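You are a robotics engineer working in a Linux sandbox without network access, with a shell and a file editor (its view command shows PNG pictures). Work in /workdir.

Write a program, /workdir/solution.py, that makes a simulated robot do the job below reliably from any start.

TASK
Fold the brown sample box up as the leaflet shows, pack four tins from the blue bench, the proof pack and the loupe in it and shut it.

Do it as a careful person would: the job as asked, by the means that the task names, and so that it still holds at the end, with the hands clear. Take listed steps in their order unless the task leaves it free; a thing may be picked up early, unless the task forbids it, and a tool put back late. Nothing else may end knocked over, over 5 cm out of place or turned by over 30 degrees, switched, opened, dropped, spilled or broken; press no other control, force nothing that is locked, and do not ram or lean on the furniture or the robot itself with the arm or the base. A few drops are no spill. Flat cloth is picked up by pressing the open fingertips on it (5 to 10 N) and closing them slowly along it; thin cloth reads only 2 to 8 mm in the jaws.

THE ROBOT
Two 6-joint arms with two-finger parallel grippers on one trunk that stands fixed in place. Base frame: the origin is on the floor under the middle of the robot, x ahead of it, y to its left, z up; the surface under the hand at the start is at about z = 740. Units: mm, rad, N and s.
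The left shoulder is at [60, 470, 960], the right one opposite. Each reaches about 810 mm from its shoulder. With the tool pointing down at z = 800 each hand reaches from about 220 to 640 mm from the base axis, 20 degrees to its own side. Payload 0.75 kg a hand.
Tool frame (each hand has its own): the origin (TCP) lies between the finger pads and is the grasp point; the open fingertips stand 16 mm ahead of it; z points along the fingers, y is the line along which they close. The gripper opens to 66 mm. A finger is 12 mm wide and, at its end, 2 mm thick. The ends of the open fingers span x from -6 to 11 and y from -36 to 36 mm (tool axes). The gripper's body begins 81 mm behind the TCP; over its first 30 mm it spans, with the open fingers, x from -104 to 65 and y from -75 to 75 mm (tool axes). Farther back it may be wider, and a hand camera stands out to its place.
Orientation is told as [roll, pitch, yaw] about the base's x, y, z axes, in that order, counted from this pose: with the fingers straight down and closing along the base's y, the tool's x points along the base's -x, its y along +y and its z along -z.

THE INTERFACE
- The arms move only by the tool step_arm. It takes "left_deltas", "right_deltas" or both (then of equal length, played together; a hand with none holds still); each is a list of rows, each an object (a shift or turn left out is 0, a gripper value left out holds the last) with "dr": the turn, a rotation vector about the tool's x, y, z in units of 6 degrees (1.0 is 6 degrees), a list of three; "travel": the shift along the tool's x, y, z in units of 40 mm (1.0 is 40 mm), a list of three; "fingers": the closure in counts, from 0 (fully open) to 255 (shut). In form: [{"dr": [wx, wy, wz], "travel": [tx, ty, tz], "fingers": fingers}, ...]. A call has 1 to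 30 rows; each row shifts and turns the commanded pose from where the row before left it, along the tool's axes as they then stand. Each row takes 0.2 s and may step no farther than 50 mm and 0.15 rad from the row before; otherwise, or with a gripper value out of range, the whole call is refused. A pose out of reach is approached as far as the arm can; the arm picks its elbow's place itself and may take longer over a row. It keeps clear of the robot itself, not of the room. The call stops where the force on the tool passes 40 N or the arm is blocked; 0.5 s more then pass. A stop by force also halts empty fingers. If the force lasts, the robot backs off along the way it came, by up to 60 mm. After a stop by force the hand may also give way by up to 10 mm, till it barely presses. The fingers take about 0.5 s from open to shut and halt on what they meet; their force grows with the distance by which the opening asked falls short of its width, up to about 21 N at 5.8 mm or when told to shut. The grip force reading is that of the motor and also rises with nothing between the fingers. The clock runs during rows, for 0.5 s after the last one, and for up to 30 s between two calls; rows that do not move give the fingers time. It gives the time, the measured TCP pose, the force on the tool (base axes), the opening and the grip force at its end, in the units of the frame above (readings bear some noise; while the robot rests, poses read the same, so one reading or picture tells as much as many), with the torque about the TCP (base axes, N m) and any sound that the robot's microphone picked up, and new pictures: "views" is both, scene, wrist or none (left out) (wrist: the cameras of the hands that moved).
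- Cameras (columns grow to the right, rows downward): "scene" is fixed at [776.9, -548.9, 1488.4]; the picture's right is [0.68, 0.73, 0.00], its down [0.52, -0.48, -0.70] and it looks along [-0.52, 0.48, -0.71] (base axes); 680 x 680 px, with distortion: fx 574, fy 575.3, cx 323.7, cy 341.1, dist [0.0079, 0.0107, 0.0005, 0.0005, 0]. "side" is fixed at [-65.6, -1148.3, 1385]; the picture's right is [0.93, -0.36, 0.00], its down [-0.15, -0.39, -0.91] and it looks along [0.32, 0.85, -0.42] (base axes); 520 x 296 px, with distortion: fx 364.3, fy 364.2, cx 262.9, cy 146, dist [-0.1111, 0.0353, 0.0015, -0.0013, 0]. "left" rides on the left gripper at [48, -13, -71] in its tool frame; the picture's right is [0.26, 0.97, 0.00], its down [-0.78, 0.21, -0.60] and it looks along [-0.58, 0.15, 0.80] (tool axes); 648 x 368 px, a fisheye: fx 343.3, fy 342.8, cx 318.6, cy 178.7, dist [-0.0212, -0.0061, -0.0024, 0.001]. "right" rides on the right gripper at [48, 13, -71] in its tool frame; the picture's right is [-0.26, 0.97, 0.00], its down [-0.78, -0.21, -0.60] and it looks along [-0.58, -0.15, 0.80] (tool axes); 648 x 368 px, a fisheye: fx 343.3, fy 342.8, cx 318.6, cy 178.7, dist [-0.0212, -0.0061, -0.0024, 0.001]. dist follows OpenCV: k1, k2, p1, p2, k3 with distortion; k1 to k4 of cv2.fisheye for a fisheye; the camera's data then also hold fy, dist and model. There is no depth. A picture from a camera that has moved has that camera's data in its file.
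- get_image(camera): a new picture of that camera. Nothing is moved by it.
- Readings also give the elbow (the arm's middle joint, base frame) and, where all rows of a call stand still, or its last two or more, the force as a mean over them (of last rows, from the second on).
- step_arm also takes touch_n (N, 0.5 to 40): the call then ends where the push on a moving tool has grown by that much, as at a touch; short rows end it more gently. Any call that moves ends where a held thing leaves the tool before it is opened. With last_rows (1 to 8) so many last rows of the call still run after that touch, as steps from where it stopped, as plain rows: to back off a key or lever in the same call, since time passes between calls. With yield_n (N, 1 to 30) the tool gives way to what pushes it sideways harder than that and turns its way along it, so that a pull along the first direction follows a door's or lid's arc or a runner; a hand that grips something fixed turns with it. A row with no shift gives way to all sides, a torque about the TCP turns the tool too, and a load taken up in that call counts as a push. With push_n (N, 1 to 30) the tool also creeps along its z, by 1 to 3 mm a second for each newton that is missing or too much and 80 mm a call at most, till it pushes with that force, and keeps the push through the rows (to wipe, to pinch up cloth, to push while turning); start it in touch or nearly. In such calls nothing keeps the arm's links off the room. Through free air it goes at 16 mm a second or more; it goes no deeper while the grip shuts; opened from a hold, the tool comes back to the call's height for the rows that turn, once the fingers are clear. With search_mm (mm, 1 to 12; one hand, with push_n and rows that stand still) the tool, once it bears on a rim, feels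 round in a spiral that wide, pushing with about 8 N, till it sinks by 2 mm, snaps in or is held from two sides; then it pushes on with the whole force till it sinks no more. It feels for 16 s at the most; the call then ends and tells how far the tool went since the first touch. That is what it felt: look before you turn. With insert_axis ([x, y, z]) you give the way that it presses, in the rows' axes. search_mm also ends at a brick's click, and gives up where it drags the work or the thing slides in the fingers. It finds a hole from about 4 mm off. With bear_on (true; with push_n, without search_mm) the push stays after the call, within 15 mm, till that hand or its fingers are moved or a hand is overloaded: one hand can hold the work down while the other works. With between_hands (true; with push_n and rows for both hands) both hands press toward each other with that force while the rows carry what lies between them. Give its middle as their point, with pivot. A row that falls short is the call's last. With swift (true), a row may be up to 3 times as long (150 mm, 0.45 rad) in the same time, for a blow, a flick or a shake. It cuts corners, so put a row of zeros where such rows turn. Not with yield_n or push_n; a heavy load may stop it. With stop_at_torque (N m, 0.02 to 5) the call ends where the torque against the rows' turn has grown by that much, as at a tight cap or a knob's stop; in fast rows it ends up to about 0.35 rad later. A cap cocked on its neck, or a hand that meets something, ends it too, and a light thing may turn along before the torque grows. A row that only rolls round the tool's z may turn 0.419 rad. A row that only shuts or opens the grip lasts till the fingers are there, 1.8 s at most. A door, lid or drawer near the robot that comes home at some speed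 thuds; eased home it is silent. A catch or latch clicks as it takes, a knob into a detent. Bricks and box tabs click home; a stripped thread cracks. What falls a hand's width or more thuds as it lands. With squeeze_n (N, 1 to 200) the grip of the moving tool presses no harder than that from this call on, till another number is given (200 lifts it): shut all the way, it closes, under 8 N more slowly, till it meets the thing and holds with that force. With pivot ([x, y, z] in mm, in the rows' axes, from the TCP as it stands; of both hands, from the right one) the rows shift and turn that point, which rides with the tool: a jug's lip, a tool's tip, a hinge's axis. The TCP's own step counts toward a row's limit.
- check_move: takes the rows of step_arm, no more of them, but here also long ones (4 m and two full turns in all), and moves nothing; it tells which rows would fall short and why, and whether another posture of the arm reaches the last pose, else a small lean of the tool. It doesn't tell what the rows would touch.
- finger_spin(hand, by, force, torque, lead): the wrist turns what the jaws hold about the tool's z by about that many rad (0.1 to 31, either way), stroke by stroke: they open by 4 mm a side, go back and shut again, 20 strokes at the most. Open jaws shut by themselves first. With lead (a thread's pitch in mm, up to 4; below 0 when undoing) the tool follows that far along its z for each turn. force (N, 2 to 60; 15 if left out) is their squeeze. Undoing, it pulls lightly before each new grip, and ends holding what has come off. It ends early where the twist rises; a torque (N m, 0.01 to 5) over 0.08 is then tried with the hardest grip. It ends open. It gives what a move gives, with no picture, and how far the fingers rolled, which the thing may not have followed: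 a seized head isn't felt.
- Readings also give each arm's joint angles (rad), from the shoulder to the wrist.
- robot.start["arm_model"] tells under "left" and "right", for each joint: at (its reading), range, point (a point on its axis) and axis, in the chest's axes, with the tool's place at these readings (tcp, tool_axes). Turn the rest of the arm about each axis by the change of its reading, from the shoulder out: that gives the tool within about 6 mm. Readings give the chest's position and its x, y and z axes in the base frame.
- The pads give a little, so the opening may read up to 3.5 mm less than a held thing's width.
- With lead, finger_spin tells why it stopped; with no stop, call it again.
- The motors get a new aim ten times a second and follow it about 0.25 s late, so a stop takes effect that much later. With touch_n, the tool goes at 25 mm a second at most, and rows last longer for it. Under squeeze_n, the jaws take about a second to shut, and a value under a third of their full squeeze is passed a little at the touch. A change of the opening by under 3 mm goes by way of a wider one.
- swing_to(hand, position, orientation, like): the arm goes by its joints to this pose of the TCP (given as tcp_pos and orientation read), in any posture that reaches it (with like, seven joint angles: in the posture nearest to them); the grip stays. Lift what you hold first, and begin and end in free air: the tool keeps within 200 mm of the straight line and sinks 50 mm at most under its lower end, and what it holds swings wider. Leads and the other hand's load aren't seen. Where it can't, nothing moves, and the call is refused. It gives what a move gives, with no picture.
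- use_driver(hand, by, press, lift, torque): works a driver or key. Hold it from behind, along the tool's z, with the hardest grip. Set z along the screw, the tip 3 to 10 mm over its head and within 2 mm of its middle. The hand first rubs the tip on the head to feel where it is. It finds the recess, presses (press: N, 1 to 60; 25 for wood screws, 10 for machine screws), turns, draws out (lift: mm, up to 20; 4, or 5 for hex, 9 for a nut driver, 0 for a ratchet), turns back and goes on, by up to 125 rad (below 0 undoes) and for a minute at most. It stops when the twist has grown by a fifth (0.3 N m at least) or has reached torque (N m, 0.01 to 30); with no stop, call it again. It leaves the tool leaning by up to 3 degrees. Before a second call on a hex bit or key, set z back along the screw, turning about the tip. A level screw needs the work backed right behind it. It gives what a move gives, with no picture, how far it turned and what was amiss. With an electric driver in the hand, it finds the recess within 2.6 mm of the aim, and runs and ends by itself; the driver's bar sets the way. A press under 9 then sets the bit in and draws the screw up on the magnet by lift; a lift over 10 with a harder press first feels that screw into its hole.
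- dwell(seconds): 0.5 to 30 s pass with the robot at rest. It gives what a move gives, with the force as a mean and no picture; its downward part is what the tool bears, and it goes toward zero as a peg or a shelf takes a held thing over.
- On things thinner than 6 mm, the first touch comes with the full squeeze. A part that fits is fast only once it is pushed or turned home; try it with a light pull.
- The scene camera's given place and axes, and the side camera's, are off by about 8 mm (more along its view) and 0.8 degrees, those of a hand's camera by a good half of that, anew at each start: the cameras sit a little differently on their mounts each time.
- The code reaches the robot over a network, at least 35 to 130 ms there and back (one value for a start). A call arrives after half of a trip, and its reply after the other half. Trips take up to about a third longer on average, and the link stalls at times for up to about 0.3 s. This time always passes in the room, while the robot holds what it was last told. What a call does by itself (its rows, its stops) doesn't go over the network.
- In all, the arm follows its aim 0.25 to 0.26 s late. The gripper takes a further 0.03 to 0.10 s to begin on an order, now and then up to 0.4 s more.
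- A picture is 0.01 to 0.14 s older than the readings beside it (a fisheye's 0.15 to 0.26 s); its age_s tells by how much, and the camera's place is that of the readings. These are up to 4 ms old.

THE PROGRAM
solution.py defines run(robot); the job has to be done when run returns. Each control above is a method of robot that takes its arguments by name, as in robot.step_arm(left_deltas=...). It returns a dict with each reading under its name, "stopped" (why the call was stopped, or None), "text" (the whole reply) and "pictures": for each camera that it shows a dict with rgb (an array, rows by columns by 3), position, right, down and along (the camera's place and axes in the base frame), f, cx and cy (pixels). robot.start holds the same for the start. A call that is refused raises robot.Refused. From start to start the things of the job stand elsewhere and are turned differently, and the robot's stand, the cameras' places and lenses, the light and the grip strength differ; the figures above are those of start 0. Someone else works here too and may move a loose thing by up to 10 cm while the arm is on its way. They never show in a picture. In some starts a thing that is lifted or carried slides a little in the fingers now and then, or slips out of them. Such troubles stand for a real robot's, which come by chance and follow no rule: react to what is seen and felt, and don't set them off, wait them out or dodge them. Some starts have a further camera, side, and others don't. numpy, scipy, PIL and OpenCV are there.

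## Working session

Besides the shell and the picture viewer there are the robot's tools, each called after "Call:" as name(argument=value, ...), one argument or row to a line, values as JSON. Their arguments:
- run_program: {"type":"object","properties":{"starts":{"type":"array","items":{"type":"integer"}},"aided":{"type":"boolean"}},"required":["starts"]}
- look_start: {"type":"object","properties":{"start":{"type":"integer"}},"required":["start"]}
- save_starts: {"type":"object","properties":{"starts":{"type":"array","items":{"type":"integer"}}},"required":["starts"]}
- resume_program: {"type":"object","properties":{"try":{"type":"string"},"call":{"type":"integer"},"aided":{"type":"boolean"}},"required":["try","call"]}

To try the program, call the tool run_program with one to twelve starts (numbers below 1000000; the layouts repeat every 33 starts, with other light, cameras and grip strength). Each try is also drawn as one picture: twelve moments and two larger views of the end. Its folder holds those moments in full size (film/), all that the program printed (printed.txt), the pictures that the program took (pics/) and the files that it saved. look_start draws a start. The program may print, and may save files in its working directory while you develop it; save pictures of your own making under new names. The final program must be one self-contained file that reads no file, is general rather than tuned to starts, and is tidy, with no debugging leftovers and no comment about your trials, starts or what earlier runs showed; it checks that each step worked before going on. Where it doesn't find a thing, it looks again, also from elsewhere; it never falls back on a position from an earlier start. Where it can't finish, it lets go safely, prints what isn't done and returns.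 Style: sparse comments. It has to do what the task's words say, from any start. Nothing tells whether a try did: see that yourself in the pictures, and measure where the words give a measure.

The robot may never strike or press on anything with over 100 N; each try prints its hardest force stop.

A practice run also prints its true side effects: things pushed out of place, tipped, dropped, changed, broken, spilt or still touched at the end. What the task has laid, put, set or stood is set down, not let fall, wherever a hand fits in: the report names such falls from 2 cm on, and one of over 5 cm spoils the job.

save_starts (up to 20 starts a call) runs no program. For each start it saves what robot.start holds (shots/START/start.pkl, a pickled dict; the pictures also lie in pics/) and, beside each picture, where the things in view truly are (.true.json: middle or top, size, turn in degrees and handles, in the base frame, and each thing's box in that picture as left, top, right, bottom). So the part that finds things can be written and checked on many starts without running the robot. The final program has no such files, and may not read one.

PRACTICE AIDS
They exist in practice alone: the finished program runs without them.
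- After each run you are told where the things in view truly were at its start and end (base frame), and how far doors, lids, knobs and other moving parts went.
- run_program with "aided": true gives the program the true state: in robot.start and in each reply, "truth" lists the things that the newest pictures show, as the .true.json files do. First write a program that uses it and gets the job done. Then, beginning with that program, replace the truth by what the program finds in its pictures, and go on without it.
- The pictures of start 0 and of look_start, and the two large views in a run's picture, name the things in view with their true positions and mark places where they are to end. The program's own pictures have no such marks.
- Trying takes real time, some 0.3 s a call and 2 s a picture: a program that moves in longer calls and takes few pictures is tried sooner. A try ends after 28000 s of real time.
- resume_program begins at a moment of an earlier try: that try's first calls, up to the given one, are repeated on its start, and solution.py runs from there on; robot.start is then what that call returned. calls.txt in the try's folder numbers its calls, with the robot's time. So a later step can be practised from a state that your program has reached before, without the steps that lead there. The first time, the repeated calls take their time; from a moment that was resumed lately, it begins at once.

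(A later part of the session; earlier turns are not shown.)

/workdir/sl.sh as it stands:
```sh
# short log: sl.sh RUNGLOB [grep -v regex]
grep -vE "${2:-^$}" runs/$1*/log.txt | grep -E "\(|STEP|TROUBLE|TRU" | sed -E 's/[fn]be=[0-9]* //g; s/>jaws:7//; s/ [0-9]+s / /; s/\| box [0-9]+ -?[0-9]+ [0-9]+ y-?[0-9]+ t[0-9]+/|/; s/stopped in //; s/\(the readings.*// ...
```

Call:
run_program(
  starts=[115,123,133,134,135,136,138,139,160,152],
  aided=true,
)

```text
start 115: the program ran to its end; ended at 1173 s after 550 calls; force stops 0; side effects: none; picture: runs/073_start115/film.png
truly, at the start (base frame, mm): brown sample box middle [423.0, -80.0, 741.0], turned -4.0 degrees; tin middle [582.0, -312.0, 749.0], turned 145.0 degrees; brown sample box inside top [423.0, -78.0, 743.0], turned -4.0 degrees; tin middle [467.0, 363.0, 749.0], turned 9.0 degrees; tin middle [335.0, 287.0, 749.0], turned 63.0 degrees; tin middle [369.0, -359.0, 749.0], turned -8.0 degrees; proof pack middle [495.0, -331.0, 749.0], turned 78.0 degrees; loupe middle [588.0, 229.0, 749.0], turned 152.0 degrees; brown sample box inner wall middle [413.0, -235.0, 741.0], turned to 0.0 degrees (shut 90.0, open 0.0); brown sample box wall top middle [414.0, -210.0, 741.0], turned to -0.0 degrees (shut 90.0, open 0.0); brown sample box left front ear middle [297.0, -178.0, 741.0], turned to -0.0 degrees (shut 90.0, open 0.0); brown sample box front wall middle [416.0, -184.0, 741.0], turned to -0.0 degrees (shut 90.0, open 0.0); brown sample box left back ear middle [312.0, 31.0, 741.0], turned to 0.0 degrees (shut 90.0, open 0.0); brown sample box left lid wing middle [328.0, 133.0, 741.0], turned to 0.0 degrees (shut 90.0, open 0.0); brown sample box left side middle [304.0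, -72.0, 741.0], turned to 0.0 degrees (shut 90.0, open 0.0); brown sample box right front ear middle [535.0, -195.0, 741.0], turned to -0.0 degrees (shut 90.0, open 0.0)
truly, at the end (base frame, mm): brown sample box middle [288.0, -14.0, 741.0], turned -4.0 degrees; tin middle [237.0, 19.0, 752.0], turned 6.0 degrees; brown sample box inside top [288.0, -12.0, 743.0], turned -4.0 degrees; tin middle [233.0, -32.0, 752.0], turned -21.0 degrees; tin middle [345.0, -38.0, 752.0], turned 134.0 degrees; tin middle [338.0, 14.0, 752.0], turned 60.0 degrees; proof pack middle [287.0, -41.0, 752.0], turned 86.0 degrees; loupe middle [292.0, 11.0, 752.0], turned 104.0 degrees; brown sample box left front ear middle [215.0, -88.0, 764.0], turned to 89.6 degrees (shut 90.0, open 0.0); brown sample box left side middle [191.0, -7.0, 764.0], turned to 89.8 degrees (shut 90.0, open 0.0); brown sample box wall top middle [282.0, -92.0, 787.0], turned to 89.4 degrees (shut 90.0, open 0.0); brown sample box inner wall middle [283.0, -88.0, 764.0], turned to 89.7 degrees (shut 90.0, open 0.0); brown sample box front wall middle [282.0, -96.0, 764.0], turned to 89.4 degrees (shut 90.0, open 0.0); brown sample box lid flap middle [305.0, 242.0, 845.0], turned to 73.9 degrees (shut 90.0, open 0.0); brown sample box left back ear middle [222.0, 72.0, 764.0], turned to 83.5 degrees (shut 90.0, open 0.0); brown sample box right front ear middle [350.0, -97.0, 764.0], turned to 89.6 degrees (shut 90.0, open 0.0)
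truly, parts that move: brown sample box inner wall turns from 90 (shut) to 0 (open) degrees: 0 at the start, 0 to 110 on the way, 89.7 at the end; brown sample box wall top turns from 90 (shut) to 0 (open) degrees: -0 at the start, -0 to 97 on the way, 89.4 at the end; brown sample box left front ear turns from 90 (shut) to 0 (open) degrees: -0 at the start, -26.5 to 107.1 on the way, 89.6 at the end; brown sample box front wall turns from 90 (shut) to 0 (open) degrees: -0 at the start, -0 to 90.4 on the way, 89.4 at the end; brown sample box left back ear turns from 90 (shut) to 0 (open) degrees: 0 at the start, -26.4 to 153.1 on the way, 83.5 at the end; brown sample box left lid wing turns from 90 (shut) to 0 (open) degrees: 0 at the start, 0 to 134.9 on the way, 78.9 at the end; brown sample box left side turns from 90 (shut) to 0 (open) degrees: 0 at the start, 0 to 145.5 on the way, 89.8 at the end; brown sample box right front ear turns from 90 (shut) to 0 (open) degrees: -0 at the start, -16.6 to 108.8 on the way, 89.6 at the end
Could not pack thing 5 of 6: the tin is gone from its place
Could not pack thing 5 of 6: the tin came down on something
Could not shut the lid: right hand out of reach, approached as far as the arm can
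Could not shut the lid: right hand out of reach, approached as far as the arm can
Could not shut the lid: right hand out of reach, approached as far as the arm can
Could not shut the lid: right hand out of reach, approached as far as the arm can
Could not shut the lid: right hand out of reach, approached as far as the arm can
FAILED 20 shut the lid

start 123: the program ran to its end; ended at 1085 s after 488 calls; force stops 0; side effects: none; picture: runs/073_start123/film.png
truly, at the start (base frame, mm): brown sample box middle [358.0, -62.0, 741.0], turned -2.0 degrees; tin middle [462.0, -279.0, 749.0], turned -76.0 degrees; brown sample box inside top [358.0, -60.0, 743.0], turned -2.0 degrees; tin middle [549.0, -331.0, 749.0], turned 8.0 degrees; tin middle [270.0, 390.0, 749.0], turned 169.0 degrees; tin middle [610.0, 250.0, 749.0], turned -110.0 degrees; proof pack middle [386.0, -320.0, 749.0], turned 150.0 degrees; loupe middle [537.0, 337.0, 749.0], turned 175.0 degrees; brown sample box lid middle [363.0, 141.0, 741.0], turned to 0.0 degrees (shut 90.0, open 0.0); brown sample box lid flap middle [366.0, 236.0, 741.0], turned to 0.0 degrees (shut 90.0, open 0.0); brown sample box right lid wing middle [472.0, 141.0, 741.0], turned to 0.0 degrees (shut 90.0, open 0.0); brown sample box left lid wing middle [254.0, 147.0, 741.0], turned to 0.0 degrees (shut 90.0, open 0.0); brown sample box back wall middle [360.0, 42.0, 741.0], turned to -0.0 degrees (shut 90.0, open 0.0); brown sample box front wall middle [355.0, -166.0, 741.0], turned to -0.0 degrees (shut 90.0, open 0.0); brown sample box wall top middle [354.0, -192.0, 741.0], turned to -0.0 degrees (shut 90.0, open 0.0); brown sample box right back ear middle [479.0, 38.0, 741.0],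 turned to 0.0 degrees (shut 90.0, open 0.0)
truly, at the end (base frame, mm): brown sample box middle [363.0, -17.0, 741.0], turned 1.0 degrees; tin middle [419.0, -40.0, 752.0], turned -92.0 degrees; brown sample box inside top [363.0, -15.0, 743.0], turned 1.0 degrees; tin middle [308.0, -36.0, 752.0], turned 2.0 degrees; tin middle [363.0, 14.0, 752.0], turned -174.0 degrees; tin middle [317.0, 22.0, 752.0], turned 142.0 degrees; proof pack middle [362.0, -43.0, 752.0], turned 91.0 degrees; loupe middle [410.0, 16.0, 752.0], turned 146.0 degrees; brown sample box wall top middle [364.0, -95.0, 787.0], turned to 89.7 degrees (shut 90.0, open 0.0); brown sample box front wall middle [365.0, -99.0, 764.0], turned to 89.3 degrees (shut 90.0, open 0.0); brown sample box inner wall middle [364.0, -92.0, 764.0], turned to 89.4 degrees (shut 90.0, open 0.0); brown sample box left front ear middle [296.0, -96.0, 764.0], turned to 89.6 degrees (shut 90.0, open 0.0); brown sample box lid flap middle [364.0, -88.0, 762.0], turned to 88.1 degrees (shut 90.0, open 0.0); brown sample box right front ear middle [433.0, -94.0, 764.0], turned to 89.6 degrees (shut 90.0, open 0.0); brown sample box back wall middle [362.0, 65.0, 764.0], turned to 90.3 degrees (shut 90.0, open 0.0); brown sample box left back ear middle [291.0, 60.0, 764.0], turned to 90.0 degrees (shut 90.0, open 0.0)
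truly, parts that move: brown sample box lid turns from 90 (shut) to 0 (open) degrees: 0 at the start, -7.3 to 92.2 on the way, 92.2 at the end; brown sample box lid flap turns from 90 (shut) to 0 (open) degrees: 0 at the start, -26.7 to 130 on the way, 88.1 at the end; brown sample box right lid wing turns from 90 (shut) to 0 (open) degrees: 0 at the start, 0 to 135 on the way, 87.1 at the end; brown sample box left lid wing turns from 90 (shut) to 0 (open) degrees: 0 at the start, 0 to 134.9 on the way, 87.3 at the end; brown sample box back wall turns from 90 (shut) to 0 (open) degrees: -0 at the start, -0.7 to 90.6 on the way, 90.3 at the end; brown sample box front wall turns from 90 (shut) to 0 (open) degrees: -0 at the start, -0 to 90.4 on the way, 89.3 at the end; brown sample box wall top turns from 90 (shut) to 0 (open) degrees: -0 at the start, -0 to 96.9 on the way, 89.7 at the end; brown sample box right back ear turns from 90 (shut) to 0 (open) degrees: 0 at the start, -14.6 to 152.9 on the way, 89.7 at the end
Could not pack thing 5 of 6: the loupe is not in the jaws
END OK 1085 s

start 133: the program ran to its end; ended at 1451 s after 769 calls; force stops 0; side effects: none; picture: runs/073_start133/film.png
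truly, at the start (base frame, mm): brown sample box middle [375.0, -132.0, 741.0], turned 1.0 degrees; tin middle [449.0, -370.0, 749.0], turned 19.0 degrees; brown sample box inside top [375.0, -130.0, 743.0], turned 1.0 degrees; tin middle [448.0, 247.0, 749.0], turned -13.0 degrees; tin middle [377.0, -361.0, 749.0], turned 73.0 degrees; tin middle [561.0, 218.0, 749.0], turned 127.0 degrees; proof pack middle [320.0, -445.0, 749.0], turned 138.0 degrees; loupe middle [319.0, 249.0, 749.0], turned -85.0 degrees; brown sample box lid middle [372.0, 71.0, 741.0], turned to 0.0 degrees (shut 90.0, open 0.0); brown sample box left lid wing middle [263.0, 73.0, 741.0], turned to 0.0 degrees (shut 90.0, open 0.0); brown sample box lid flap middle [371.0, 166.0, 741.0], turned to 0.0 degrees (shut 90.0, open 0.0); brown sample box back wall middle [374.0, -28.0, 741.0], turned to -0.0 degrees (shut 90.0, open 0.0); brown sample box right lid wing middle [482.0, 76.0, 741.0], turned to 0.0 degrees (shut 90.0, open 0.0); brown sample box left back ear middle [255.0, -30.0, 741.0], turned to 0.0 degrees (shut 90.0, open 0.0); brown sample box right back ear middle [493.0, -27.0, 741.0], turned to 0.0 degrees (shut 90.0, open 0.0); brown sample box left side middle [256.0, -133.0, 741.0], turned to 0.0 degrees (shut 90.0, open 0.0)
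truly, at the end (base frame, mm): brown sample box middle [386.0, -3.0, 741.0], turned 0.0 degrees; tin middle [505.0, 303.0, 749.0], turned -13.0 degrees; brown sample box inside top [386.0, -1.0, 743.0], turned 0.0 degrees; tin middle [561.0, 218.0, 749.0], turned 127.0 degrees; tin middle [377.0, -361.0, 749.0], turned 73.0 degrees; proof pack middle [320.0, -445.0, 749.0], turned 138.0 degrees; loupe middle [268.0, 343.0, 749.0], turned -84.0 degrees; tin middle [449.0, -370.0, 749.0], turned 19.0 degrees; brown sample box lid flap middle [386.0, 295.0, 742.0], turned to 0.0 degrees (shut 90.0, open 0.0); brown sample box lid middle [386.0, 201.0, 742.0], turned to -0.1 degrees (shut 90.0, open 0.0); brown sample box left lid wing middle [277.0, 203.0, 742.0], turned to 0.2 degrees (shut 90.0, open 0.0); scrap tray middle [410.0, 425.0, 752.0], turned -93.0 degrees; brown sample box inner wall middle [387.0, -158.0, 742.0], turned to -0.0 degrees (shut 90.0, open 0.0); brown sample box wall top middle [387.0, -133.0, 742.0], turned to 0.1 degrees (shut 90.0, open 0.0); brown sample box right lid wing middle [495.0, 204.0, 742.0], turned to 0.0 degrees (shut 90.0, open 0.0); brown sample box front wall middle [387.0, -107.0, 742.0], turned to 0.5 degrees (shut 90.0, open 0.0)
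truly, parts that move: brown sample box lid turns from 90 (shut) to 0 (open) degrees: 0 at the start, -0.1 to 0 on the way, -0.1 at the end; brown sample box left lid wing turns from 90 (shut) to 0 (open) degrees: 0 at the start, 0 to 0.2 on the way, 0.2 at the end; brown sample box lid flap turns from 90 (shut) to 0 (open) degrees: 0 at the start, 0 to 0 on the way, 0 at the end; brown sample box back wall turns from 90 (shut) to 0 (open) degrees: -0 at the start, -0.1 to 0.9 on the way, 0.1 at the end; brown sample box right lid wing turns from 90 (shut) to 0 (open) degrees: 0 at the start, 0 to 0 on the way, 0 at the end; brown sample box left back ear turns from 90 (shut) to 0 (open) degrees: 0 at the start, 0 to 0.9 on the way, 0.4 at the end; brown sample box right back ear turns from 90 (shut) to 0 (open) degrees: 0 at the start, 0 to 0.8 on the way, 0.4 at the end; brown sample box left side turns from 90 (shut) to 0 (open) degrees: 0 at the start, 0 to 0.3 on the way, 0.3 at the end
Could not raise the near side: its crease is not bent
Could not raise the near side: its crease is not bent
Could not raise the near side: its crease is not bent
Could not raise the near side: its crease is not bent
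Could not raise the near side: its crease is not bent
FAILED 2 raise the near side

start 134: the program ran to its end; ended at 1228 s after 566 calls; force stops 1, the hardest at 40 N; side effects: none; picture: runs/073_start134/film.png
truly, at the start (base frame, mm): brown sample box middle [408.0, -155.0, 741.0], turned 12.0 degrees; tin middle [461.0, -379.0, 749.0], turned 87.0 degrees; brown sample box inside top [407.0, -153.0, 743.0], turned 12.0 degrees; tin middle [566.0, 175.0, 749.0], turned 107.0 degrees; tin middle [488.0, 224.0, 749.0], turned 70.0 degrees; tin middle [540.0, -393.0, 749.0], turned -76.0 degrees; proof pack middle [336.0, -404.0, 749.0], turned 86.0 degrees; loupe middle [338.0, 214.0, 749.0], turned 172.0 degrees; brown sample box inner wall middle [441.0, -307.0, 741.0], turned to 0.0 degrees (shut 90.0, open 0.0); brown sample box wall top middle [436.0, -282.0, 741.0], turned to -0.0 degrees (shut 90.0, open 0.0); brown sample box front wall middle [430.0, -257.0, 741.0], turned to -0.0 degrees (shut 90.0, open 0.0); brown sample box right front ear middle [547.0, -234.0, 741.0], turned to -0.0 degrees (shut 90.0, open 0.0); brown sample box lid middle [364.0, 43.0, 741.0], turned to 0.0 degrees (shut 90.0, open 0.0); brown sample box lid flap middle [344.0, 136.0, 741.0], turned to 0.0 degrees (shut 90.0, open 0.0); brown sample box left front ear middle [315.0, -285.0, 741.0], turned to -0.0 degrees (shut 90.0, open 0.0); brown sample box left lid wing middle [257.0, 23.0, 741.0], turned to 0.0 degrees (shut 90.0, open 0.0)
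truly, at the end (base frame, mm): brown sample box middle [368.0, -29.0, 741.0], turned -4.0 degrees; tin middle [419.0, 5.0, 752.0], turned -57.0 degrees; brown sample box inside top [368.0, -27.0, 743.0], turned -4.0 degrees; tin middle [422.0, -52.0, 752.0], turned 75.0 degrees; tin middle [313.0, -43.0, 752.0], turned -89.0 degrees; tin middle [368.0, 2.0, 752.0], turned 47.0 degrees; proof pack middle [367.0, -54.0, 752.0], turned 84.0 degrees; loupe middle [319.0, 5.0, 752.0], turned 129.0 degrees; brown sample box wall top middle [363.0, -107.0, 787.0], turned to 88.9 degrees (shut 90.0, open 0.0); brown sample box front wall middle [363.0, -111.0, 764.0], turned to 89.3 degrees (shut 90.0, open 0.0); brown sample box inner wall middle [363.0, -104.0, 765.0], turned to 90.2 degrees (shut 90.0, open 0.0); scrap tray middle [460.0, 425.0, 752.0], turned -93.0 degrees; brown sample box right front ear middle [431.0, -112.0, 764.0], turned to 89.6 degrees (shut 90.0, open 0.0); brown sample box lid flap middle [363.0, -100.0, 762.0], turned to 87.3 degrees (shut 90.0, open 0.0); brown sample box left front ear middle [295.0, -103.0, 764.0], turned to 89.6 degrees (shut 90.0, open 0.0); brown sample box back wall middle [374.0, 53.0, 764.0], turned to 89.6 degrees (shut 90.0, open 0.0)
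truly, parts that move: brown sample box inner wall turns from 90 (shut) to 0 (open) degrees: 0 at the start, 0 to 109.5 on the way, 90.2 at the end; brown sample box wall top turns from 90 (shut) to 0 (open) degrees: -0 at the start, -0 to 97 on the way, 88.9 at the end; brown sample box front wall turns from 90 (shut) to 0 (open) degrees: -0 at the start, -0 to 90.6 on the way, 89.3 at the end; brown sample box right front ear turns from 90 (shut) to 0 (open) degrees: -0 at the start, -11.8 to 107.8 on the way, 89.6 at the end; brown sample box lid turns from 90 (shut) to 0 (open) degrees: 0 at the start, -5.7 to 92.8 on the way, 92.8 at the end; brown sample box lid flap turns from 90 (shut) to 0 (open) degrees: 0 at the start, -27.3 to 129.3 on the way, 87.3 at the end; brown sample box left front ear turns from 90 (shut) to 0 (open) degrees: -0 at the start, -26.3 to 107.1 on the way, 89.6 at the end; brown sample box left lid wing turns from 90 (shut) to 0 (open) degrees: 0 at the start, 0 to 134.1 on the way, 87.3 at the end
Could not roll the inner wall over: stopped in row 26 (left hand): the force on the tool passed its limit at 40 N (the readings are from after the stop); the commanded pose is now the measured one
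END OK 1228 s

start 135: the program ran to its end; ended at 1129 s after 521 calls; force stops 0; side effects: none; picture: runs/073_start135/film.png
truly, at the start (base frame, mm): brown sample box middle [401.0, -100.0, 741.0], turned -7.0 degrees; tin middle [353.0, 257.0, 749.0], turned -160.0 degrees; brown sample box inside top [401.0, -98.0, 743.0], turned -7.0 degrees; tin middle [328.0, -354.0, 749.0], turned -96.0 degrees; tin middle [481.0, 353.0, 749.0], turned -58.0 degrees; tin middle [575.0, -289.0, 749.0], turned -62.0 degrees; proof pack middle [475.0, -388.0, 749.0], turned -69.0 degrees; loupe middle [435.0, 277.0, 749.0], turned 3.0 degrees; brown sample box left lid wing middle [319.0, 119.0, 741.0], turned to 0.0 degrees (shut 90.0, open 0.0); brown sample box wall top middle [384.0, -229.0, 741.0], turned to -0.0 degrees (shut 90.0, open 0.0); brown sample box inner wall middle [380.0, -254.0, 741.0], turned to 0.0 degrees (shut 90.0, open 0.0); brown sample box front wall middle [387.0, -203.0, 741.0], turned to -0.0 degrees (shut 90.0, open 0.0); brown sample box left front ear middle [269.0, -190.0, 741.0], turned to -0.0 degrees (shut 90.0, open 0.0); brown sample box lid middle [427.0, 102.0, 741.0], turned to 0.0 degrees (shut 90.0, open 0.0); brown sample box left back ear middle [296.0, 19.0, 741.0], turned to 0.0 degrees (shut 90.0, open 0.0); brown sample box lid flap middle [439.0, 196.0, 741.0], turned to 0.0 degrees (shut 90.0, open 0.0)
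truly, at the end (base frame, mm): brown sample box middle [381.0, -26.0, 741.0], turned 0.0 degrees; tin middle [332.0, 4.0, 752.0], turned -123.0 degrees; brown sample box inside top [381.0, -25.0, 743.0], turned 0.0 degrees; tin middle [321.0, -49.0, 752.0], turned -41.0 degrees; tin middle [436.0, -47.0, 752.0], turned -109.0 degrees; tin middle [432.0, 6.0, 752.0], turned -36.0 degrees; proof pack middle [381.0, -53.0, 752.0], turned -89.0 degrees; loupe middle [381.0, 5.0, 752.0], turned -49.0 degrees; brown sample box wall top middle [381.0, -105.0, 787.0], turned to 90.1 degrees (shut 90.0, open 0.0); brown sample box front wall middle [381.0, -108.0, 764.0], turned to 89.3 degrees (shut 90.0, open 0.0); brown sample box inner wall middle [381.0, -101.0, 764.0], turned to 89.0 degrees (shut 90.0, open 0.0); brown sample box left front ear middle [313.0, -105.0, 764.0], turned to 89.6 degrees (shut 90.0, open 0.0); brown sample box lid flap middle [381.0, -97.0, 762.0], turned to 86.6 degrees (shut 90.0, open 0.0); brown sample box right front ear middle [449.0, -104.0, 764.0], turned to 89.6 degrees (shut 90.0, open 0.0); scrap tray middle [460.0, 475.0, 752.0], turned -93.0 degrees; brown sample box back wall middle [380.0, 55.0, 764.0], turned to 89.1 degrees (shut 90.0, open 0.0)
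truly, parts that move: brown sample box left lid wing turns from 90 (shut) to 0 (open) degrees: 0 at the start, 0 to 136.6 on the way, 87.4 at the end; brown sample box wall top turns from 90 (shut) to 0 (open) degrees: -0 at the start, -0 to 97.1 on the way, 90.1 at the end; brown sample box inner wall turns from 90 (shut) to 0 (open) degrees: 0 at the start, 0 to 105.8 on the way, 89 at the end; brown sample box front wall turns from 90 (shut) to 0 (open) degrees: -0 at the start, -0 to 90.5 on the way, 89.3 at the end; brown sample box left front ear turns from 90 (shut) to 0 (open) degrees: -0 at the start, -27.9 to 106.4 on the way, 89.6 at the end; brown sample box lid turns from 90 (shut) to 0 (open) degrees: 0 at the start, -6.6 to 93.4 on the way, 93.4 at the end; brown sample box left back ear turns from 90 (shut) to 0 (open) degrees: 0 at the start, -27.9 to 155.2 on the way, 90 at the end; brown sample box lid flap turns from 90 (shut) to 0 (open) degrees: 0 at the start, -22.9 to 129.9 on the way, 86.6 at the end
Could not pack thing 3 of 6: stopped in row 9 (right hand): the held thing left the tool; the commanded pose is now the measured one
END OK 1129 s

start 136: the program ran to its end; ended at 1141 s after 539 calls; force stops 0; side effects: none; picture: runs/073_start136/film.png
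truly, at the start (base frame, mm): brown sample box middle [478.0, -78.0, 741.0], turned 17.0 degrees; tin middle [621.0, 284.0, 749.0], turned -37.0 degrees; brown sample box inside top [478.0, -76.0, 743.0], turned 17.0 degrees; tin middle [306.0, -177.0, 749.0], turned -115.0 degrees; tin middle [549.0, -310.0, 749.0], turned -103.0 degrees; tin middle [361.0, 309.0, 749.0], turned -89.0 degrees; proof pack middle [386.0, -289.0, 749.0], turned -155.0 degrees; loupe middle [433.0, 379.0, 749.0], turned 171.0 degrees; brown sample box left side middle [364.0, -113.0, 741.0], turned to 0.0 degrees (shut 90.0, open 0.0); brown sample box left lid wing middle [313.0, 87.0, 741.0], turned to 0.0 degrees (shut 90.0, open 0.0); brown sample box left front ear middle [396.0, -215.0, 741.0], turned to -0.0 degrees (shut 90.0, open 0.0); brown sample box left back ear middle [334.0, -14.0, 741.0], turned to 0.0 degrees (shut 90.0, open 0.0); brown sample box lid middle [418.0, 117.0, 741.0], turned to 0.0 degrees (shut 90.0, open 0.0); brown sample box lid flap middle [391.0, 207.0, 741.0], turned to 0.0 degrees (shut 90.0, open 0.0); brown sample box front wall middle [509.0, -177.0, 741.0], turned to -0.0 degrees (shut 90.0, open 0.0); brown sample box back wall middle [448.0, 22.0, 741.0], turned to -0.0 degrees (shut 90.0, open 0.0)
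truly, at the end (base frame, mm): brown sample box middle [362.0, -26.0, 741.0], turned 0.0 degrees; tin middle [360.0, 4.0, 752.0], turned -141.0 degrees; brown sample box inside top [362.0, -24.0, 743.0], turned 0.0 degrees; tin middle [420.0, -49.0, 752.0], turned -145.0 degrees; tin middle [301.0, -50.0, 752.0], turned -110.0 degrees; tin middle [414.0, 11.0, 752.0], turned 16.0 degrees; proof pack middle [361.0, -51.0, 752.0], turned -180.0 degrees; loupe middle [309.0, 3.0, 752.0], turned -154.0 degrees; brown sample box wall top middle [363.0, -104.0, 787.0], turned to 89.1 degrees (shut 90.0, open 0.0); brown sample box front wall middle [363.0, -108.0, 764.0], turned to 89.3 degrees (shut 90.0, open 0.0); brown sample box inner wall middle [363.0, -101.0, 765.0], turned to 90.0 degrees (shut 90.0, open 0.0); brown sample box left front ear middle [294.0, -105.0, 764.0], turned to 89.6 degrees (shut 90.0, open 0.0); brown sample box lid flap middle [363.0, -97.0, 762.0], turned to 88.2 degrees (shut 90.0, open 0.0); brown sample box right front ear middle [431.0, -104.0, 764.0], turned to 89.6 degrees (shut 90.0, open 0.0); brown sample box back wall middle [362.0, 56.0, 764.0], turned to 90.4 degrees (shut 90.0, open 0.0); brown sample box right back ear middle [433.0, 53.0, 764.0], turned to 89.8 degrees (shut 90.0, open 0.0)
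truly, parts that move: brown sample box left side turns from 90 (shut) to 0 (open) degrees: 0 at the start, 0 to 143.4 on the way, 89.1 at the end; brown sample box left lid wing turns from 90 (shut) to 0 (open) degrees: 0 at the start, 0 to 135.5 on the way, 87 at the end; brown sample box left front ear turns from 90 (shut) to 0 (open) degrees: -0 at the start, -20.7 to 107.6 on the way, 89.6 at the end; brown sample box left back ear turns from 90 (shut) to 0 (open) degrees: 0 at the start, -20.6 to 154.9 on the way, 89.8 at the end; brown sample box lid turns from 90 (shut) to 0 (open) degrees: 0 at the start, -7.5 to 92.1 on the way, 92.1 at the end; brown sample box lid flap turns from 90 (shut) to 0 (open) degrees: 0 at the start, -29.1 to 129.3 on the way, 88.2 at the end; brown sample box front wall turns from 90 (shut) to 0 (open) degrees: -0 at the start, -0 to 90.4 on the way, 89.3 at the end; brown sample box back wall turns from 90 (shut) to 0 (open) degrees: -0 at the start, -0.7 to 90.6 on the way, 90.4 at the end
END OK 1141 s

start 138: the program ran to its end; ended at 1050 s after 489 calls; force stops 0; side effects: none; picture: runs/073_start138/film.png
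truly, at the start (base frame, mm): brown sample box middle [395.0, 62.0, 741.0], turned -11.0 degrees; tin middle [562.0, 471.0, 749.0], turned 85.0 degrees; brown sample box inside top [395.0, 63.0, 743.0], turned -11.0 degrees; tin middle [488.0, 460.0, 749.0], turned -28.0 degrees; tin middle [361.0, -196.0, 749.0], turned 87.0 degrees; tin middle [554.0, -180.0, 749.0], turned -7.0 degrees; proof pack middle [437.0, -246.0, 749.0], turned 16.0 degrees; loupe middle [391.0, 458.0, 749.0], turned 125.0 degrees; brown sample box front wall middle [374.0, -41.0, 741.0], turned to -0.0 degrees (shut 90.0, open 0.0); brown sample box wall top middle [369.0, -66.0, 741.0], turned to -0.0 degrees (shut 90.0, open 0.0); brown sample box inner wall middle [364.0, -91.0, 741.0], turned to 0.0 degrees (shut 90.0, open 0.0); brown sample box left front ear middle [257.0, -19.0, 741.0], turned to -0.0 degrees (shut 90.0, open 0.0); brown sample box left side middle [278.0, 85.0, 741.0], turned to 0.0 degrees (shut 90.0, open 0.0); brown sample box right front ear middle [490.0, -67.0, 741.0], turned to -0.0 degrees (shut 90.0, open 0.0); brown sample box right side middle [511.0, 38.0, 741.0], turned to 0.0 degrees (shut 90.0, open 0.0); brown sample box back wall middle [415.0, 164.0, 741.0], turned to -0.0 degrees (shut 90.0, open 0.0)
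truly, at the end (base frame, mm): brown sample box middle [363.0, -7.0, 741.0], turned 1.0 degrees; tin middle [305.0, -29.0, 752.0], turned 73.0 degrees; brown sample box inside top [363.0, -5.0, 743.0], turned 1.0 degrees; tin middle [420.0, -30.0, 752.0], turned 13.0 degrees; tin middle [412.0, 25.0, 752.0], turned -56.0 degrees; tin middle [315.0, 26.0, 752.0], turned 116.0 degrees; proof pack middle [360.0, -33.0, 752.0], turned 92.0 degrees; loupe middle [364.0, 23.0, 752.0], turned 52.0 degrees; brown sample box wall top middle [363.0, -86.0, 787.0], turned to 89.5 degrees (shut 90.0, open 0.0); brown sample box front wall middle [364.0, -89.0, 764.0], turned to 89.3 degrees (shut 90.0, open 0.0); brown sample box inner wall middle [363.0, -82.0, 764.0], turned to 89.6 degrees (shut 90.0, open 0.0); brown sample box back wall middle [362.0, 74.0, 764.0], turned to 90.0 degrees (shut 90.0, open 0.0); brown sample box left front ear middle [295.0, -86.0, 764.0], turned to 89.6 degrees (shut 90.0, open 0.0); brown sample box lid flap middle [363.0, -78.0, 762.0], turned to 87.8 degrees (shut 90.0, open 0.0); brown sample box right front ear middle [432.0, -85.0, 764.0], turned to 89.6 degrees (shut 90.0, open 0.0); brown sample box right back ear middle [433.0, 72.0, 764.0], turned to 89.6 degrees (shut 90.0, open 0.0)
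truly, parts that move: brown sample box front wall turns from 90 (shut) to 0 (open) degrees: -0 at the start, -0 to 90.4 on the way, 89.3 at the end; brown sample box wall top turns from 90 (shut) to 0 (open) degrees: -0 at the start, -0 to 96.2 on the way, 89.5 at the end; brown sample box inner wall turns from 90 (shut) to 0 (open) degrees: 0 at the start, 0 to 110 on the way, 89.6 at the end; brown sample box left front ear turns from 90 (shut) to 0 (open) degrees: -0 at the start, -25.1 to 107.7 on the way, 89.6 at the end; brown sample box left side turns from 90 (shut) to 0 (open) degrees: 0 at the start, 0 to 145 on the way, 89.7 at the end; brown sample box right front ear turns from 90 (shut) to 0 (open) degrees: -0 at the start, -13.5 to 107.6 on the way, 89.6 at the end; brown sample box right side turns from 90 (shut) to 0 (open) degrees: 0 at the start, 0 to 140.9 on the way, 89.3 at the end; brown sample box back wall turns from 90 (shut) to 0 (open) degrees: -0 at the start, -0.9 to 90.6 on the way, 90 at the end
END OK 1050 s

start 139: the program ran to its end; ended at 1095 s after 493 calls; force stops 0; side effects: none; picture: runs/073_start139/film.png
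truly, at the start (base frame, mm): brown sample box middle [403.0, -24.0, 741.0], turned 16.0 degrees; tin middle [531.0, 290.0, 749.0], turned 142.0 degrees; brown sample box inside top [403.0, -22.0, 743.0], turned 16.0 degrees; tin middle [421.0, 328.0, 749.0], turned -118.0 degrees; tin middle [303.0, -222.0, 749.0], turned 82.0 degrees; tin middle [470.0, -241.0, 749.0], turned -42.0 degrees; proof pack middle [541.0, -270.0, 749.0], turned -94.0 degrees; loupe middle [323.0, 421.0, 749.0], turned -98.0 degrees; brown sample box lid middle [348.0, 172.0, 741.0], turned to -0.0 degrees (shut 90.0, open 0.0); brown sample box right lid wing middle [452.0, 205.0, 741.0], turned to 0.0 degrees (shut 90.0, open 0.0); brown sample box lid flap middle [322.0, 263.0, 741.0], turned to 0.0 degrees (shut 90.0, open 0.0); brown sample box back wall middle [375.0, 77.0, 741.0], turned to -0.0 degrees (shut 90.0, open 0.0); brown sample box right back ear middle [489.0, 109.0, 741.0], turned to 0.0 degrees (shut 90.0, open 0.0); brown sample box left lid wing middle [242.0, 145.0, 741.0], turned to 0.0 degrees (shut 90.0, open 0.0); brown sample box left back ear middle [261.0, 44.0, 741.0], turned to 0.0 degrees (shut 90.0, open 0.0); brown sample box right side middle [518.0, 9.0, 741.0], turned to 0.0 degrees (shut 90.0, open 0.0)
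truly, at the end (base frame, mm): brown sample box middle [371.0, -25.0, 741.0], turned -4.0 degrees; tin middle [425.0, -49.0, 752.0], turned 53.0 degrees; brown sample box inside top [371.0, -23.0, 743.0], turned -4.0 degrees; tin middle [313.0, -41.0, 752.0], turned -66.0 degrees; tin middle [372.0, 14.0, 752.0], turned 145.0 degrees; tin middle [325.0, 12.0, 752.0], turned -84.0 degrees; proof pack middle [368.0, -46.0, 752.0], turned -95.0 degrees; loupe middle [425.0, 5.0, 752.0], turned -131.0 degrees; brown sample box wall top middle [366.0, -103.0, 787.0], turned to 89.4 degrees (shut 90.0, open 0.0); brown sample box front wall middle [366.0, -106.0, 764.0], turned to 89.3 degrees (shut 90.0, open 0.0); brown sample box inner wall middle [366.0, -99.0, 764.0], turned to 89.7 degrees (shut 90.0, open 0.0); brown sample box right front ear middle [434.0, -107.0, 764.0], turned to 89.6 degrees (shut 90.0, open 0.0); brown sample box lid flap middle [366.0, -95.0, 762.0], turned to 87.2 degrees (shut 90.0, open 0.0); brown sample box left front ear middle [298.0, -98.0, 764.0], turned to 89.6 degrees (shut 90.0, open 0.0); brown sample box back wall middle [376.0, 57.0, 764.0], turned to 89.6 degrees (shut 90.0, open 0.0); brown sample box left back ear middle [305.0, 58.0, 764.0], turned to 89.5 degrees (shut 90.0, open 0.0)
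truly, parts that move: brown sample box lid turns from 90 (shut) to 0 (open) degrees: -0 at the start, -8.8 to 92.9 on the way, 92.9 at the end; brown sample box right lid wing turns from 90 (shut) to 0 (open) degrees: 0 at the start, 0 to 135 on the way, 87 at the end; brown sample box lid flap turns from 90 (shut) to 0 (open) degrees: 0 at the start, -25.9 to 129.4 on the way, 87.2 at the end; brown sample box back wall turns from 90 (shut) to 0 (open) degrees: -0 at the start, -0.6 to 90.5 on the way, 89.6 at the end; brown sample box right back ear turns from 90 (shut) to 0 (open) degrees: 0 at the start, -12.4 to 154.2 on the way, 89.5 at the end; brown sample box left lid wing turns from 90 (shut) to 0 (open) degrees: 0 at the start, 0 to 134.4 on the way, 87.2 at the end; brown sample box left back ear turns from 90 (shut) to 0 (open) degrees: 0 at the start, -28.3 to 154.7 on the way, 89.5 at the end; brown sample box right side turns from 90 (shut) to 0 (open) degrees: 0 at the start, -0.1 to 140.4 on the way, 89.2 at the end
Could not make room round the blank: the tin is not in the jaws
END OK 1094 s

start 160: the program ran to its end; ended at 1177 s after 543 calls; force stops 0; side effects: none; picture: runs/073_start160/film.png
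truly, at the start (base frame, mm): brown sample box middle [497.0, 35.0, 741.0], turned -13.0 degrees; tin middle [355.0, 345.0, 749.0], turned 75.0 degrees; brown sample box inside top [498.0, 36.0, 743.0], turned -13.0 degrees; tin middle [358.0, -219.0, 749.0], turned -2.0 degrees; tin middle [582.0, -286.0, 749.0], turned 20.0 degrees; tin middle [507.0, 405.0, 749.0], turned -74.0 degrees; proof pack middle [508.0, -221.0, 749.0], turned -85.0 degrees; loupe middle [357.0, 448.0, 749.0], turned 31.0 degrees; brown sample box left lid wing middle [439.0, 260.0, 741.0], turned to 0.0 degrees (shut 90.0, open 0.0); brown sample box lid middle [545.0, 232.0, 741.0], turned to 0.0 degrees (shut 90.0, open 0.0); brown sample box lid flap middle [566.0, 324.0, 741.0], turned to 0.0 degrees (shut 90.0, open 0.0); brown sample box left back ear middle [406.0, 163.0, 741.0], turned to 0.0 degrees (shut 90.0, open 0.0); brown sample box back wall middle [522.0, 136.0, 741.0], turned to -0.0 degrees (shut 90.0, open 0.0); brown sample box right lid wing middle [651.0, 210.0, 741.0], turned to 0.0 degrees (shut 90.0, open 0.0); brown sample box left side middle [382.0, 62.0, 741.0], turned to 0.0 degrees (shut 90.0, open 0.0); brown sample box left front ear middle [357.0, -42.0, 741.0], turned to -0.0 degrees (shut 90.0, open 0.0)
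truly, at the end (base frame, mm): brown sample box middle [368.0, -12.0, 741.0], turned -2.0 degrees; tin middle [372.0, 19.0, 752.0], turned 74.0 degrees; brown sample box inside top [368.0, -10.0, 743.0], turned -2.0 degrees; tin middle [422.0, -38.0, 752.0], turned -21.0 degrees; tin middle [315.0, -30.0, 752.0], turned 8.0 degrees; tin middle [320.0, 29.0, 752.0], turned -98.0 degrees; proof pack middle [366.0, -40.0, 752.0], turned -90.0 degrees; loupe middle [416.0, 20.0, 752.0], turned -101.0 degrees; brown sample box wall top middle [364.0, -91.0, 786.0], turned to 93.2 degrees (shut 90.0, open 0.0); brown sample box front wall middle [364.0, -94.0, 764.0], turned to 89.4 degrees (shut 90.0, open 0.0); brown sample box inner wall middle [364.0, -87.0, 764.0], turned to 85.9 degrees (shut 90.0, open 0.0); brown sample box right front ear middle [432.0, -93.0, 764.0], turned to 89.6 degrees (shut 90.0, open 0.0); brown sample box lid flap middle [365.0, -82.0, 762.0], turned to 84.9 degrees (shut 90.0, open 0.0); brown sample box left front ear middle [296.0, -87.0, 764.0], turned to 89.6 degrees (shut 90.0, open 0.0); brown sample box back wall middle [371.0, 70.0, 764.0], turned to 87.7 degrees (shut 90.0, open 0.0); brown sample box left back ear middle [300.0, 69.0, 764.0], turned to 90.0 degrees (shut 90.0, open 0.0)
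truly, parts that move: brown sample box left lid wing turns from 90 (shut) to 0 (open) degrees: 0 at the start, 0 to 135.4 on the way, 87.6 at the end; brown sample box lid turns from 90 (shut) to 0 (open) degrees: 0 at the start, -7.1 to 94.8 on the way, 94.8 at the end; brown sample box lid flap turns from 90 (shut) to 0 (open) degrees: 0 at the start, -29.5 to 129.7 on the way, 84.9 at the end; brown sample box left back ear turns from 90 (shut) to 0 (open) degrees: 0 at the start, -29.7 to 155.2 on the way, 90 at the end; brown sample box back wall turns from 90 (shut) to 0 (open) degrees: -0 at the start, -1 to 90.6 on the way, 87.7 at the end; brown sample box right lid wing turns from 90 (shut) to 0 (open) degrees: 0 at the start, 0 to 135 on the way, 87.2 at the end; brown sample box left side turns from 90 (shut) to 0 (open) degrees: 0 at the start, 0 to 147 on the way, 89.9 at the end; brown sample box left front ear turns from 90 (shut) to 0 (open) degrees: -0 at the start, -29.7 to 107.7 on the way, 89.6 at the end
Could not pack thing 4 of 6: the tin is gone from its place
END OK 1177 s

start 152: the program ran to its end; ended at 1032 s after 465 calls; force stops 0; side effects: none; picture: runs/073_start152/film.png
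truly, at the start (base frame, mm): brown sample box middle [476.0, -22.0, 741.0], turned -7.0 degrees; tin middle [632.0, -251.0, 749.0], turned -47.0 degrees; brown sample box inside top [477.0, -21.0, 743.0], turned -7.0 degrees; tin middle [391.0, 330.0, 749.0], turned -139.0 degrees; tin middle [496.0, 389.0, 749.0], turned 113.0 degrees; tin middle [310.0, -238.0, 749.0], turned -164.0 degrees; proof pack middle [530.0, -261.0, 749.0], turned -64.0 degrees; loupe middle [389.0, 457.0, 749.0], turned 168.0 degrees; brown sample box left front ear middle [345.0, -114.0, 741.0], turned to -0.0 degrees (shut 90.0, open 0.0); brown sample box left lid wing middle [393.0, 196.0, 741.0], turned to 0.0 degrees (shut 90.0, open 0.0); brown sample box left back ear middle [371.0, 95.0, 741.0], turned to 0.0 degrees (shut 90.0, open 0.0); brown sample box left side middle [358.0, -8.0, 741.0], turned to 0.0 degrees (shut 90.0, open 0.0); brown sample box front wall middle [464.0, -126.0, 741.0], turned to -0.0 degrees (shut 90.0, open 0.0); brown sample box wall top middle [460.0, -152.0, 741.0], turned to -0.0 degrees (shut 90.0, open 0.0); brown sample box inner wall middle [457.0, -177.0, 741.0], turned to 0.0 degrees (shut 90.0, open 0.0); brown sample box lid middle [501.0, 179.0, 741.0], turned to 0.0 degrees (shut 90.0, open 0.0)
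truly, at the end (base frame, mm): brown sample box middle [377.0, -22.0, 741.0], turned 2.0 degrees; tin middle [377.0, 6.0, 752.0], turned -78.0 degrees; brown sample box inside top [377.0, -20.0, 743.0], turned 2.0 degrees; tin middle [320.0, -44.0, 752.0], turned -171.0 degrees; tin middle [434.0, -46.0, 752.0], turned -70.0 degrees; tin middle [432.0, 12.0, 752.0], turned 117.0 degrees; proof pack middle [377.0, -50.0, 752.0], turned -89.0 degrees; loupe middle [324.0, 19.0, 752.0], turned -151.0 degrees; brown sample box wall top middle [380.0, -100.0, 787.0], turned to 88.9 degrees (shut 90.0, open 0.0); brown sample box front wall middle [380.0, -103.0, 764.0], turned to 89.3 degrees (shut 90.0, open 0.0); brown sample box inner wall middle [380.0, -96.0, 765.0], turned to 90.2 degrees (shut 90.0, open 0.0); brown sample box left front ear middle [312.0, -103.0, 764.0], turned to 89.6 degrees (shut 90.0, open 0.0); brown sample box lid flap middle [379.0, -93.0, 762.0], turned to 87.5 degrees (shut 90.0, open 0.0); brown sample box right front ear middle [448.0, -97.0, 764.0], turned to 89.6 degrees (shut 90.0, open 0.0); brown sample box back wall middle [373.0, 60.0, 764.0], turned to 89.8 degrees (shut 90.0, open 0.0); brown sample box right back ear middle [445.0, 60.0, 764.0], turned to 89.7 degrees (shut 90.0, open 0.0)
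truly, parts that move: brown sample box left front ear turns from 90 (shut) to 0 (open) degrees: -0 at the start, -31.9 to 107.3 on the way, 89.6 at the end; brown sample box left lid wing turns from 90 (shut) to 0 (open) degrees: 0 at the start, 0 to 135.7 on the way, 87.4 at the end; brown sample box left back ear turns from 90 (shut) to 0 (open) degrees: 0 at the start, -31.9 to 154.7 on the way, 90 at the end; brown sample box left side turns from 90 (shut) to 0 (open) degrees: 0 at the start, 0 to 147.5 on the way, 89.7 at the end; brown sample box front wall turns from 90 (shut) to 0 (open) degrees: -0 at the start, -0 to 90.4 on the way, 89.3 at the end; brown sample box wall top turns from 90 (shut) to 0 (open) degrees: -0 at the start, -0 to 97.1 on the way, 88.9 at the end; brown sample box inner wall turns from 90 (shut) to 0 (open) degrees: 0 at the start, 0 to 109.7 on the way, 90.2 at the end; brown sample box lid turns from 90 (shut) to 0 (open) degrees: 0 at the start, -5.9 to 92.7 on the way, 92.7 at the end
END OK 1032 s
```

```bash
cd /workdir; sh sl.sh 073_start115 "retreat|scan:|locate:2" | awk '/^STEP 17/,/^STEP 19/' | sed -E 's/ (ffe|nfe|ns|fs|top|inner|front|flap|fw|nw)=[0-9-]+//g' | cut -c1-140;  sh sl.sh 073_start115 "retreat|scan:|locate:2" | awk '/^STEP 20/,/TROUBLE/' | cut -c1-250 | tail -3
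```

```text
STEP 17 pack thing 4 of 6 call 389
390 pack:7>stand_by:2 R(6,-275,219) e(2.8,-0.4,-0.3) F(9,4,1) w66.0
391 pack:16>pick:2 L(175,262,176) e(1.0,0.7,-1.9) F(-16,7,-2) w65.8
392 pack:16>pick:3 L(203,251,71) e(2.2,-0.1,-1.7) F(-4,2,2) w65.8
393 pack:16>pick:15 L(203,253,32) e(2.0,0.2,-1.7) F(1,-0,2) w65.8
397 pack:16>pick:17 L(203,253,6) e(-0.9,-1.2,-2.3) F(2,-1,4) w65.8
398 pick:19>clamp:1 L(203,253,6) e(-0.9,-1.3,-2.7) F(-0,0,5) w38.1
399 pack:16>bring:17 L(203,253,18) e(-0.7,-1.2,-0.8) F(22,-10,-6) w38.1
400 pack:16>bring:18 L(-0,35,60) e(-0.5,-0.2,-2.6) F(13,-17,-5) w38.1
401 pack:16>bring:19 L(-0,35,20) e(-1.0,0.2,-2.7) F(1,-0,4) w38.1
405 pack:16>bring:19 L(-0,35,8) e(2.1,-0.4,2.4) F(1,-1,3) w38.1
406 pack:16>bring:19 L(-0,35,8) e(2.3,0.0,2.0) F(-0,0,3) w47.1
407 pack:16>bring:19 L(-0,35,63) e(2.1,-0.7,1.0) F(1,-2,-6) w47.1
408 pack:16>bring:19 L(-0,35,178) e(2.3,-0.3,1.9) F(3,-3,-6) w47.1
  LOC (370.0,-12.0,-3.3) back=26 mis 0.004 [225, 375]
  TRU box 369 -9 741 y-3 t0 back=27
  THINGS t(468,360)0.94 t(316,344)0.91 PACKED t(313,-30)0.97 t(426,-34)0.92 l(375,17)0.90 p(369,-37)0.76
STEP 18 pack thing 5 of 6 call 409
411 pack:16>pick:2 L(-74,352,176) e(1.5,-0.3,1.2) F(8,-4,1) w66.0
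412 pack:16>pick:3 L(-74,352,71) e(0.3,0.9,-0.1) F(1,-1,5) w66.0
  TROUBLE the tin is gone from its place
  LOC (370.0,-12.2,-3.4) back=27 mis 0.005 [299, 255, 250]
  TRU box 369 -9 741 y-3 t0
  LOC (370.4,-14.6,-3.3) back=26 mis 0.005 [232, 265]
  TRU box 369 -9 741 y-3 t0
425 pack:7>stand_by:2 R(5,-275,219) e(0.7,-0.7,1.1) F(10,5,2) w66.0
426 pack:16>pick:2 L(-103,360,162) e(1.7,-0.1,0.5) F(7,-2,-1) w66.0
427 pack:16>pick:3 L(-92,319,66) e(-1.4,0.9,-0.6) F(1,1,4) w66.0
428 pack:16>pick:15 L(-84,305,30) e(-1.3,-0.2,0.6) F(-5,4,4) w66.0
430 pack:16>pick:17 L(-81,295,6) e(0.1,0.1,-0.4) F(-5,2,5) w66.0
431 pick:19>clamp:1 L(-81,295,6) e(1.5,-0.1,-0.5) F(-2,1,2) w41.4
432 pack:16>bring:17 L(-81,295,18) e(2.1,-0.6,-0.7) F(4,-2,-7) w41.4
433 pack:16>bring:18 L(185,79,18) e(-1.3,0.0,-4.3) F(14,-10,-6) w41.4
434 pack:16>bring:18 L(-47,34,60) e(0.5,-0.7,-1.0) F(7,-11,-6) w41.4
435 pack:16>bring:19 L(-47,34,20) e(0.5,-0.4,0.6) F(0,-1,7) w41.4
436 pack:16>bring:19 L(-47,34,8) e(2.8,-4.5,9.6) F(-3,8,17) w41.4
438 pack:16>bring:25 L(206,225,18) e(2.9,-0.1,-1.2) F(18,-6,-7) w41.4
439 pack:16>bring:25 L(-81,295,18) e(0.9,-1.3,-0.8) F(-0,2,2) w41.1
443 pack:16>bring:26 L(-81,295,6) e(3.3,-2.4,7.5) F(-13,8,28) w41.1
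444 pack:16>bring:26 L(-81,295,6) e(1.1,-0.1,0.6) F(-3,2,4) w50.1
445 pack:16>bring:26 L(-81,295,61) e(0.6,0.9,-0.1) F(0,0,-7) w50.1
446 pack:16>bring:26 L(-100,361,162) e(-0.6,0.7,-0.6) F(1,-1,-6) w50.1
  TROUBLE the tin came down on something
  LOC (292.2,-21.3,-3.5) back=27 mis 0.006 [237, 185, 235]
  TRU box 291 -18 741 y-4 t0
  LOC (291.7,-19.5,-3.7) back=27 mis 0.006 [99, 312]
  TRU box 291 -18 741 y-4 t0 back=27
459 pack:7>stand_by:2 R(85,-265,219) e(1.3,-0.1,0.5) F(10,5,2) w66.0
460 pack:16>pick:2 L(-25,370,162) e(1.2,-0.2,2.7) F(7,-0,-0) w64.0
461 pack:16>pick:3 L(-13,329,66) e(1.6,-0.7,-0.3) F(1,1,5) w64.0
462 pack:16>pick:15 L(-6,313,30) e(0.8,-0.5,0.1) F(-5,3,4) w64.0
463 pack:16>pick:17 L(-3,302,6) e(0.8,0.0,-0.9) F(-4,4,4) w64.0
464 pick:19>clamp:1 L(-3,302,6) e(2.2,-0.7,-1.0) F(-5,2,7) w40.9
465 pack:16>bring:17 L(-3,302,18) e(3.5,-1.1,-0.8) F(5,-2,-8) w40.9
466 pack:16>bring:18 L(126,42,60) e(0.3,-1.2,-3.3) F(12,-11,-6) w40.9
467 pack:16>bring:18 L(-57,30,60) e(1.1,0.1,-3.1) F(-6,9,2) w40.9
468 pack:16>bring:19 L(-57,30,20) e(-1.1,0.9,-2.4) F(0,-0,3) w40.9
471 pack:16>bring:19 L(-57,30,8) e(0.4,-1.9,3.1) F(-2,3,4) w40.9
472 pack:16>bring:19 L(-57,30,8) e(1.3,-2.2,2.9) F(-1,3,4) w49.9
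473 pack:16>bring:19 L(-57,30,63) e(0.6,-0.3,1.7) F(0,-2,-7) w49.9
474 pack:16>bring:19 L(-9,78,164) e(3.0,-1.7,2.1) F(1,-1,-5) w49.9
  LOC (288.3,-15.2,-4.1) back=26 mis 0.005 [113, 303]
  TRU box 288 -14 741 y-4 t0 back=26
  THINGS t(468,360)0.95 PACKED t(235,-35)0.94 t(238,16)0.93 t(346,-41)0.91 l(292,9)0.91 p(287,-42)0.81
STEP 19 pack thing 6 of 6 call 475
  TRU box 288 -14 741 y-4 t0 ffe=90 flap=74 front=89 fw=79 inner=90 nw=79 top=89
494 grab_side:1>grab:5 R(-98,-35,80) e(23.5,-12.4,9.6) F(-3,-8,2) w37.9 SHORT right hand out of reach, approached as far as the arm canrow 12 (row 12: the arm would meet 
  TROUBLE right hand out of reach, approached as far as the arm can
```

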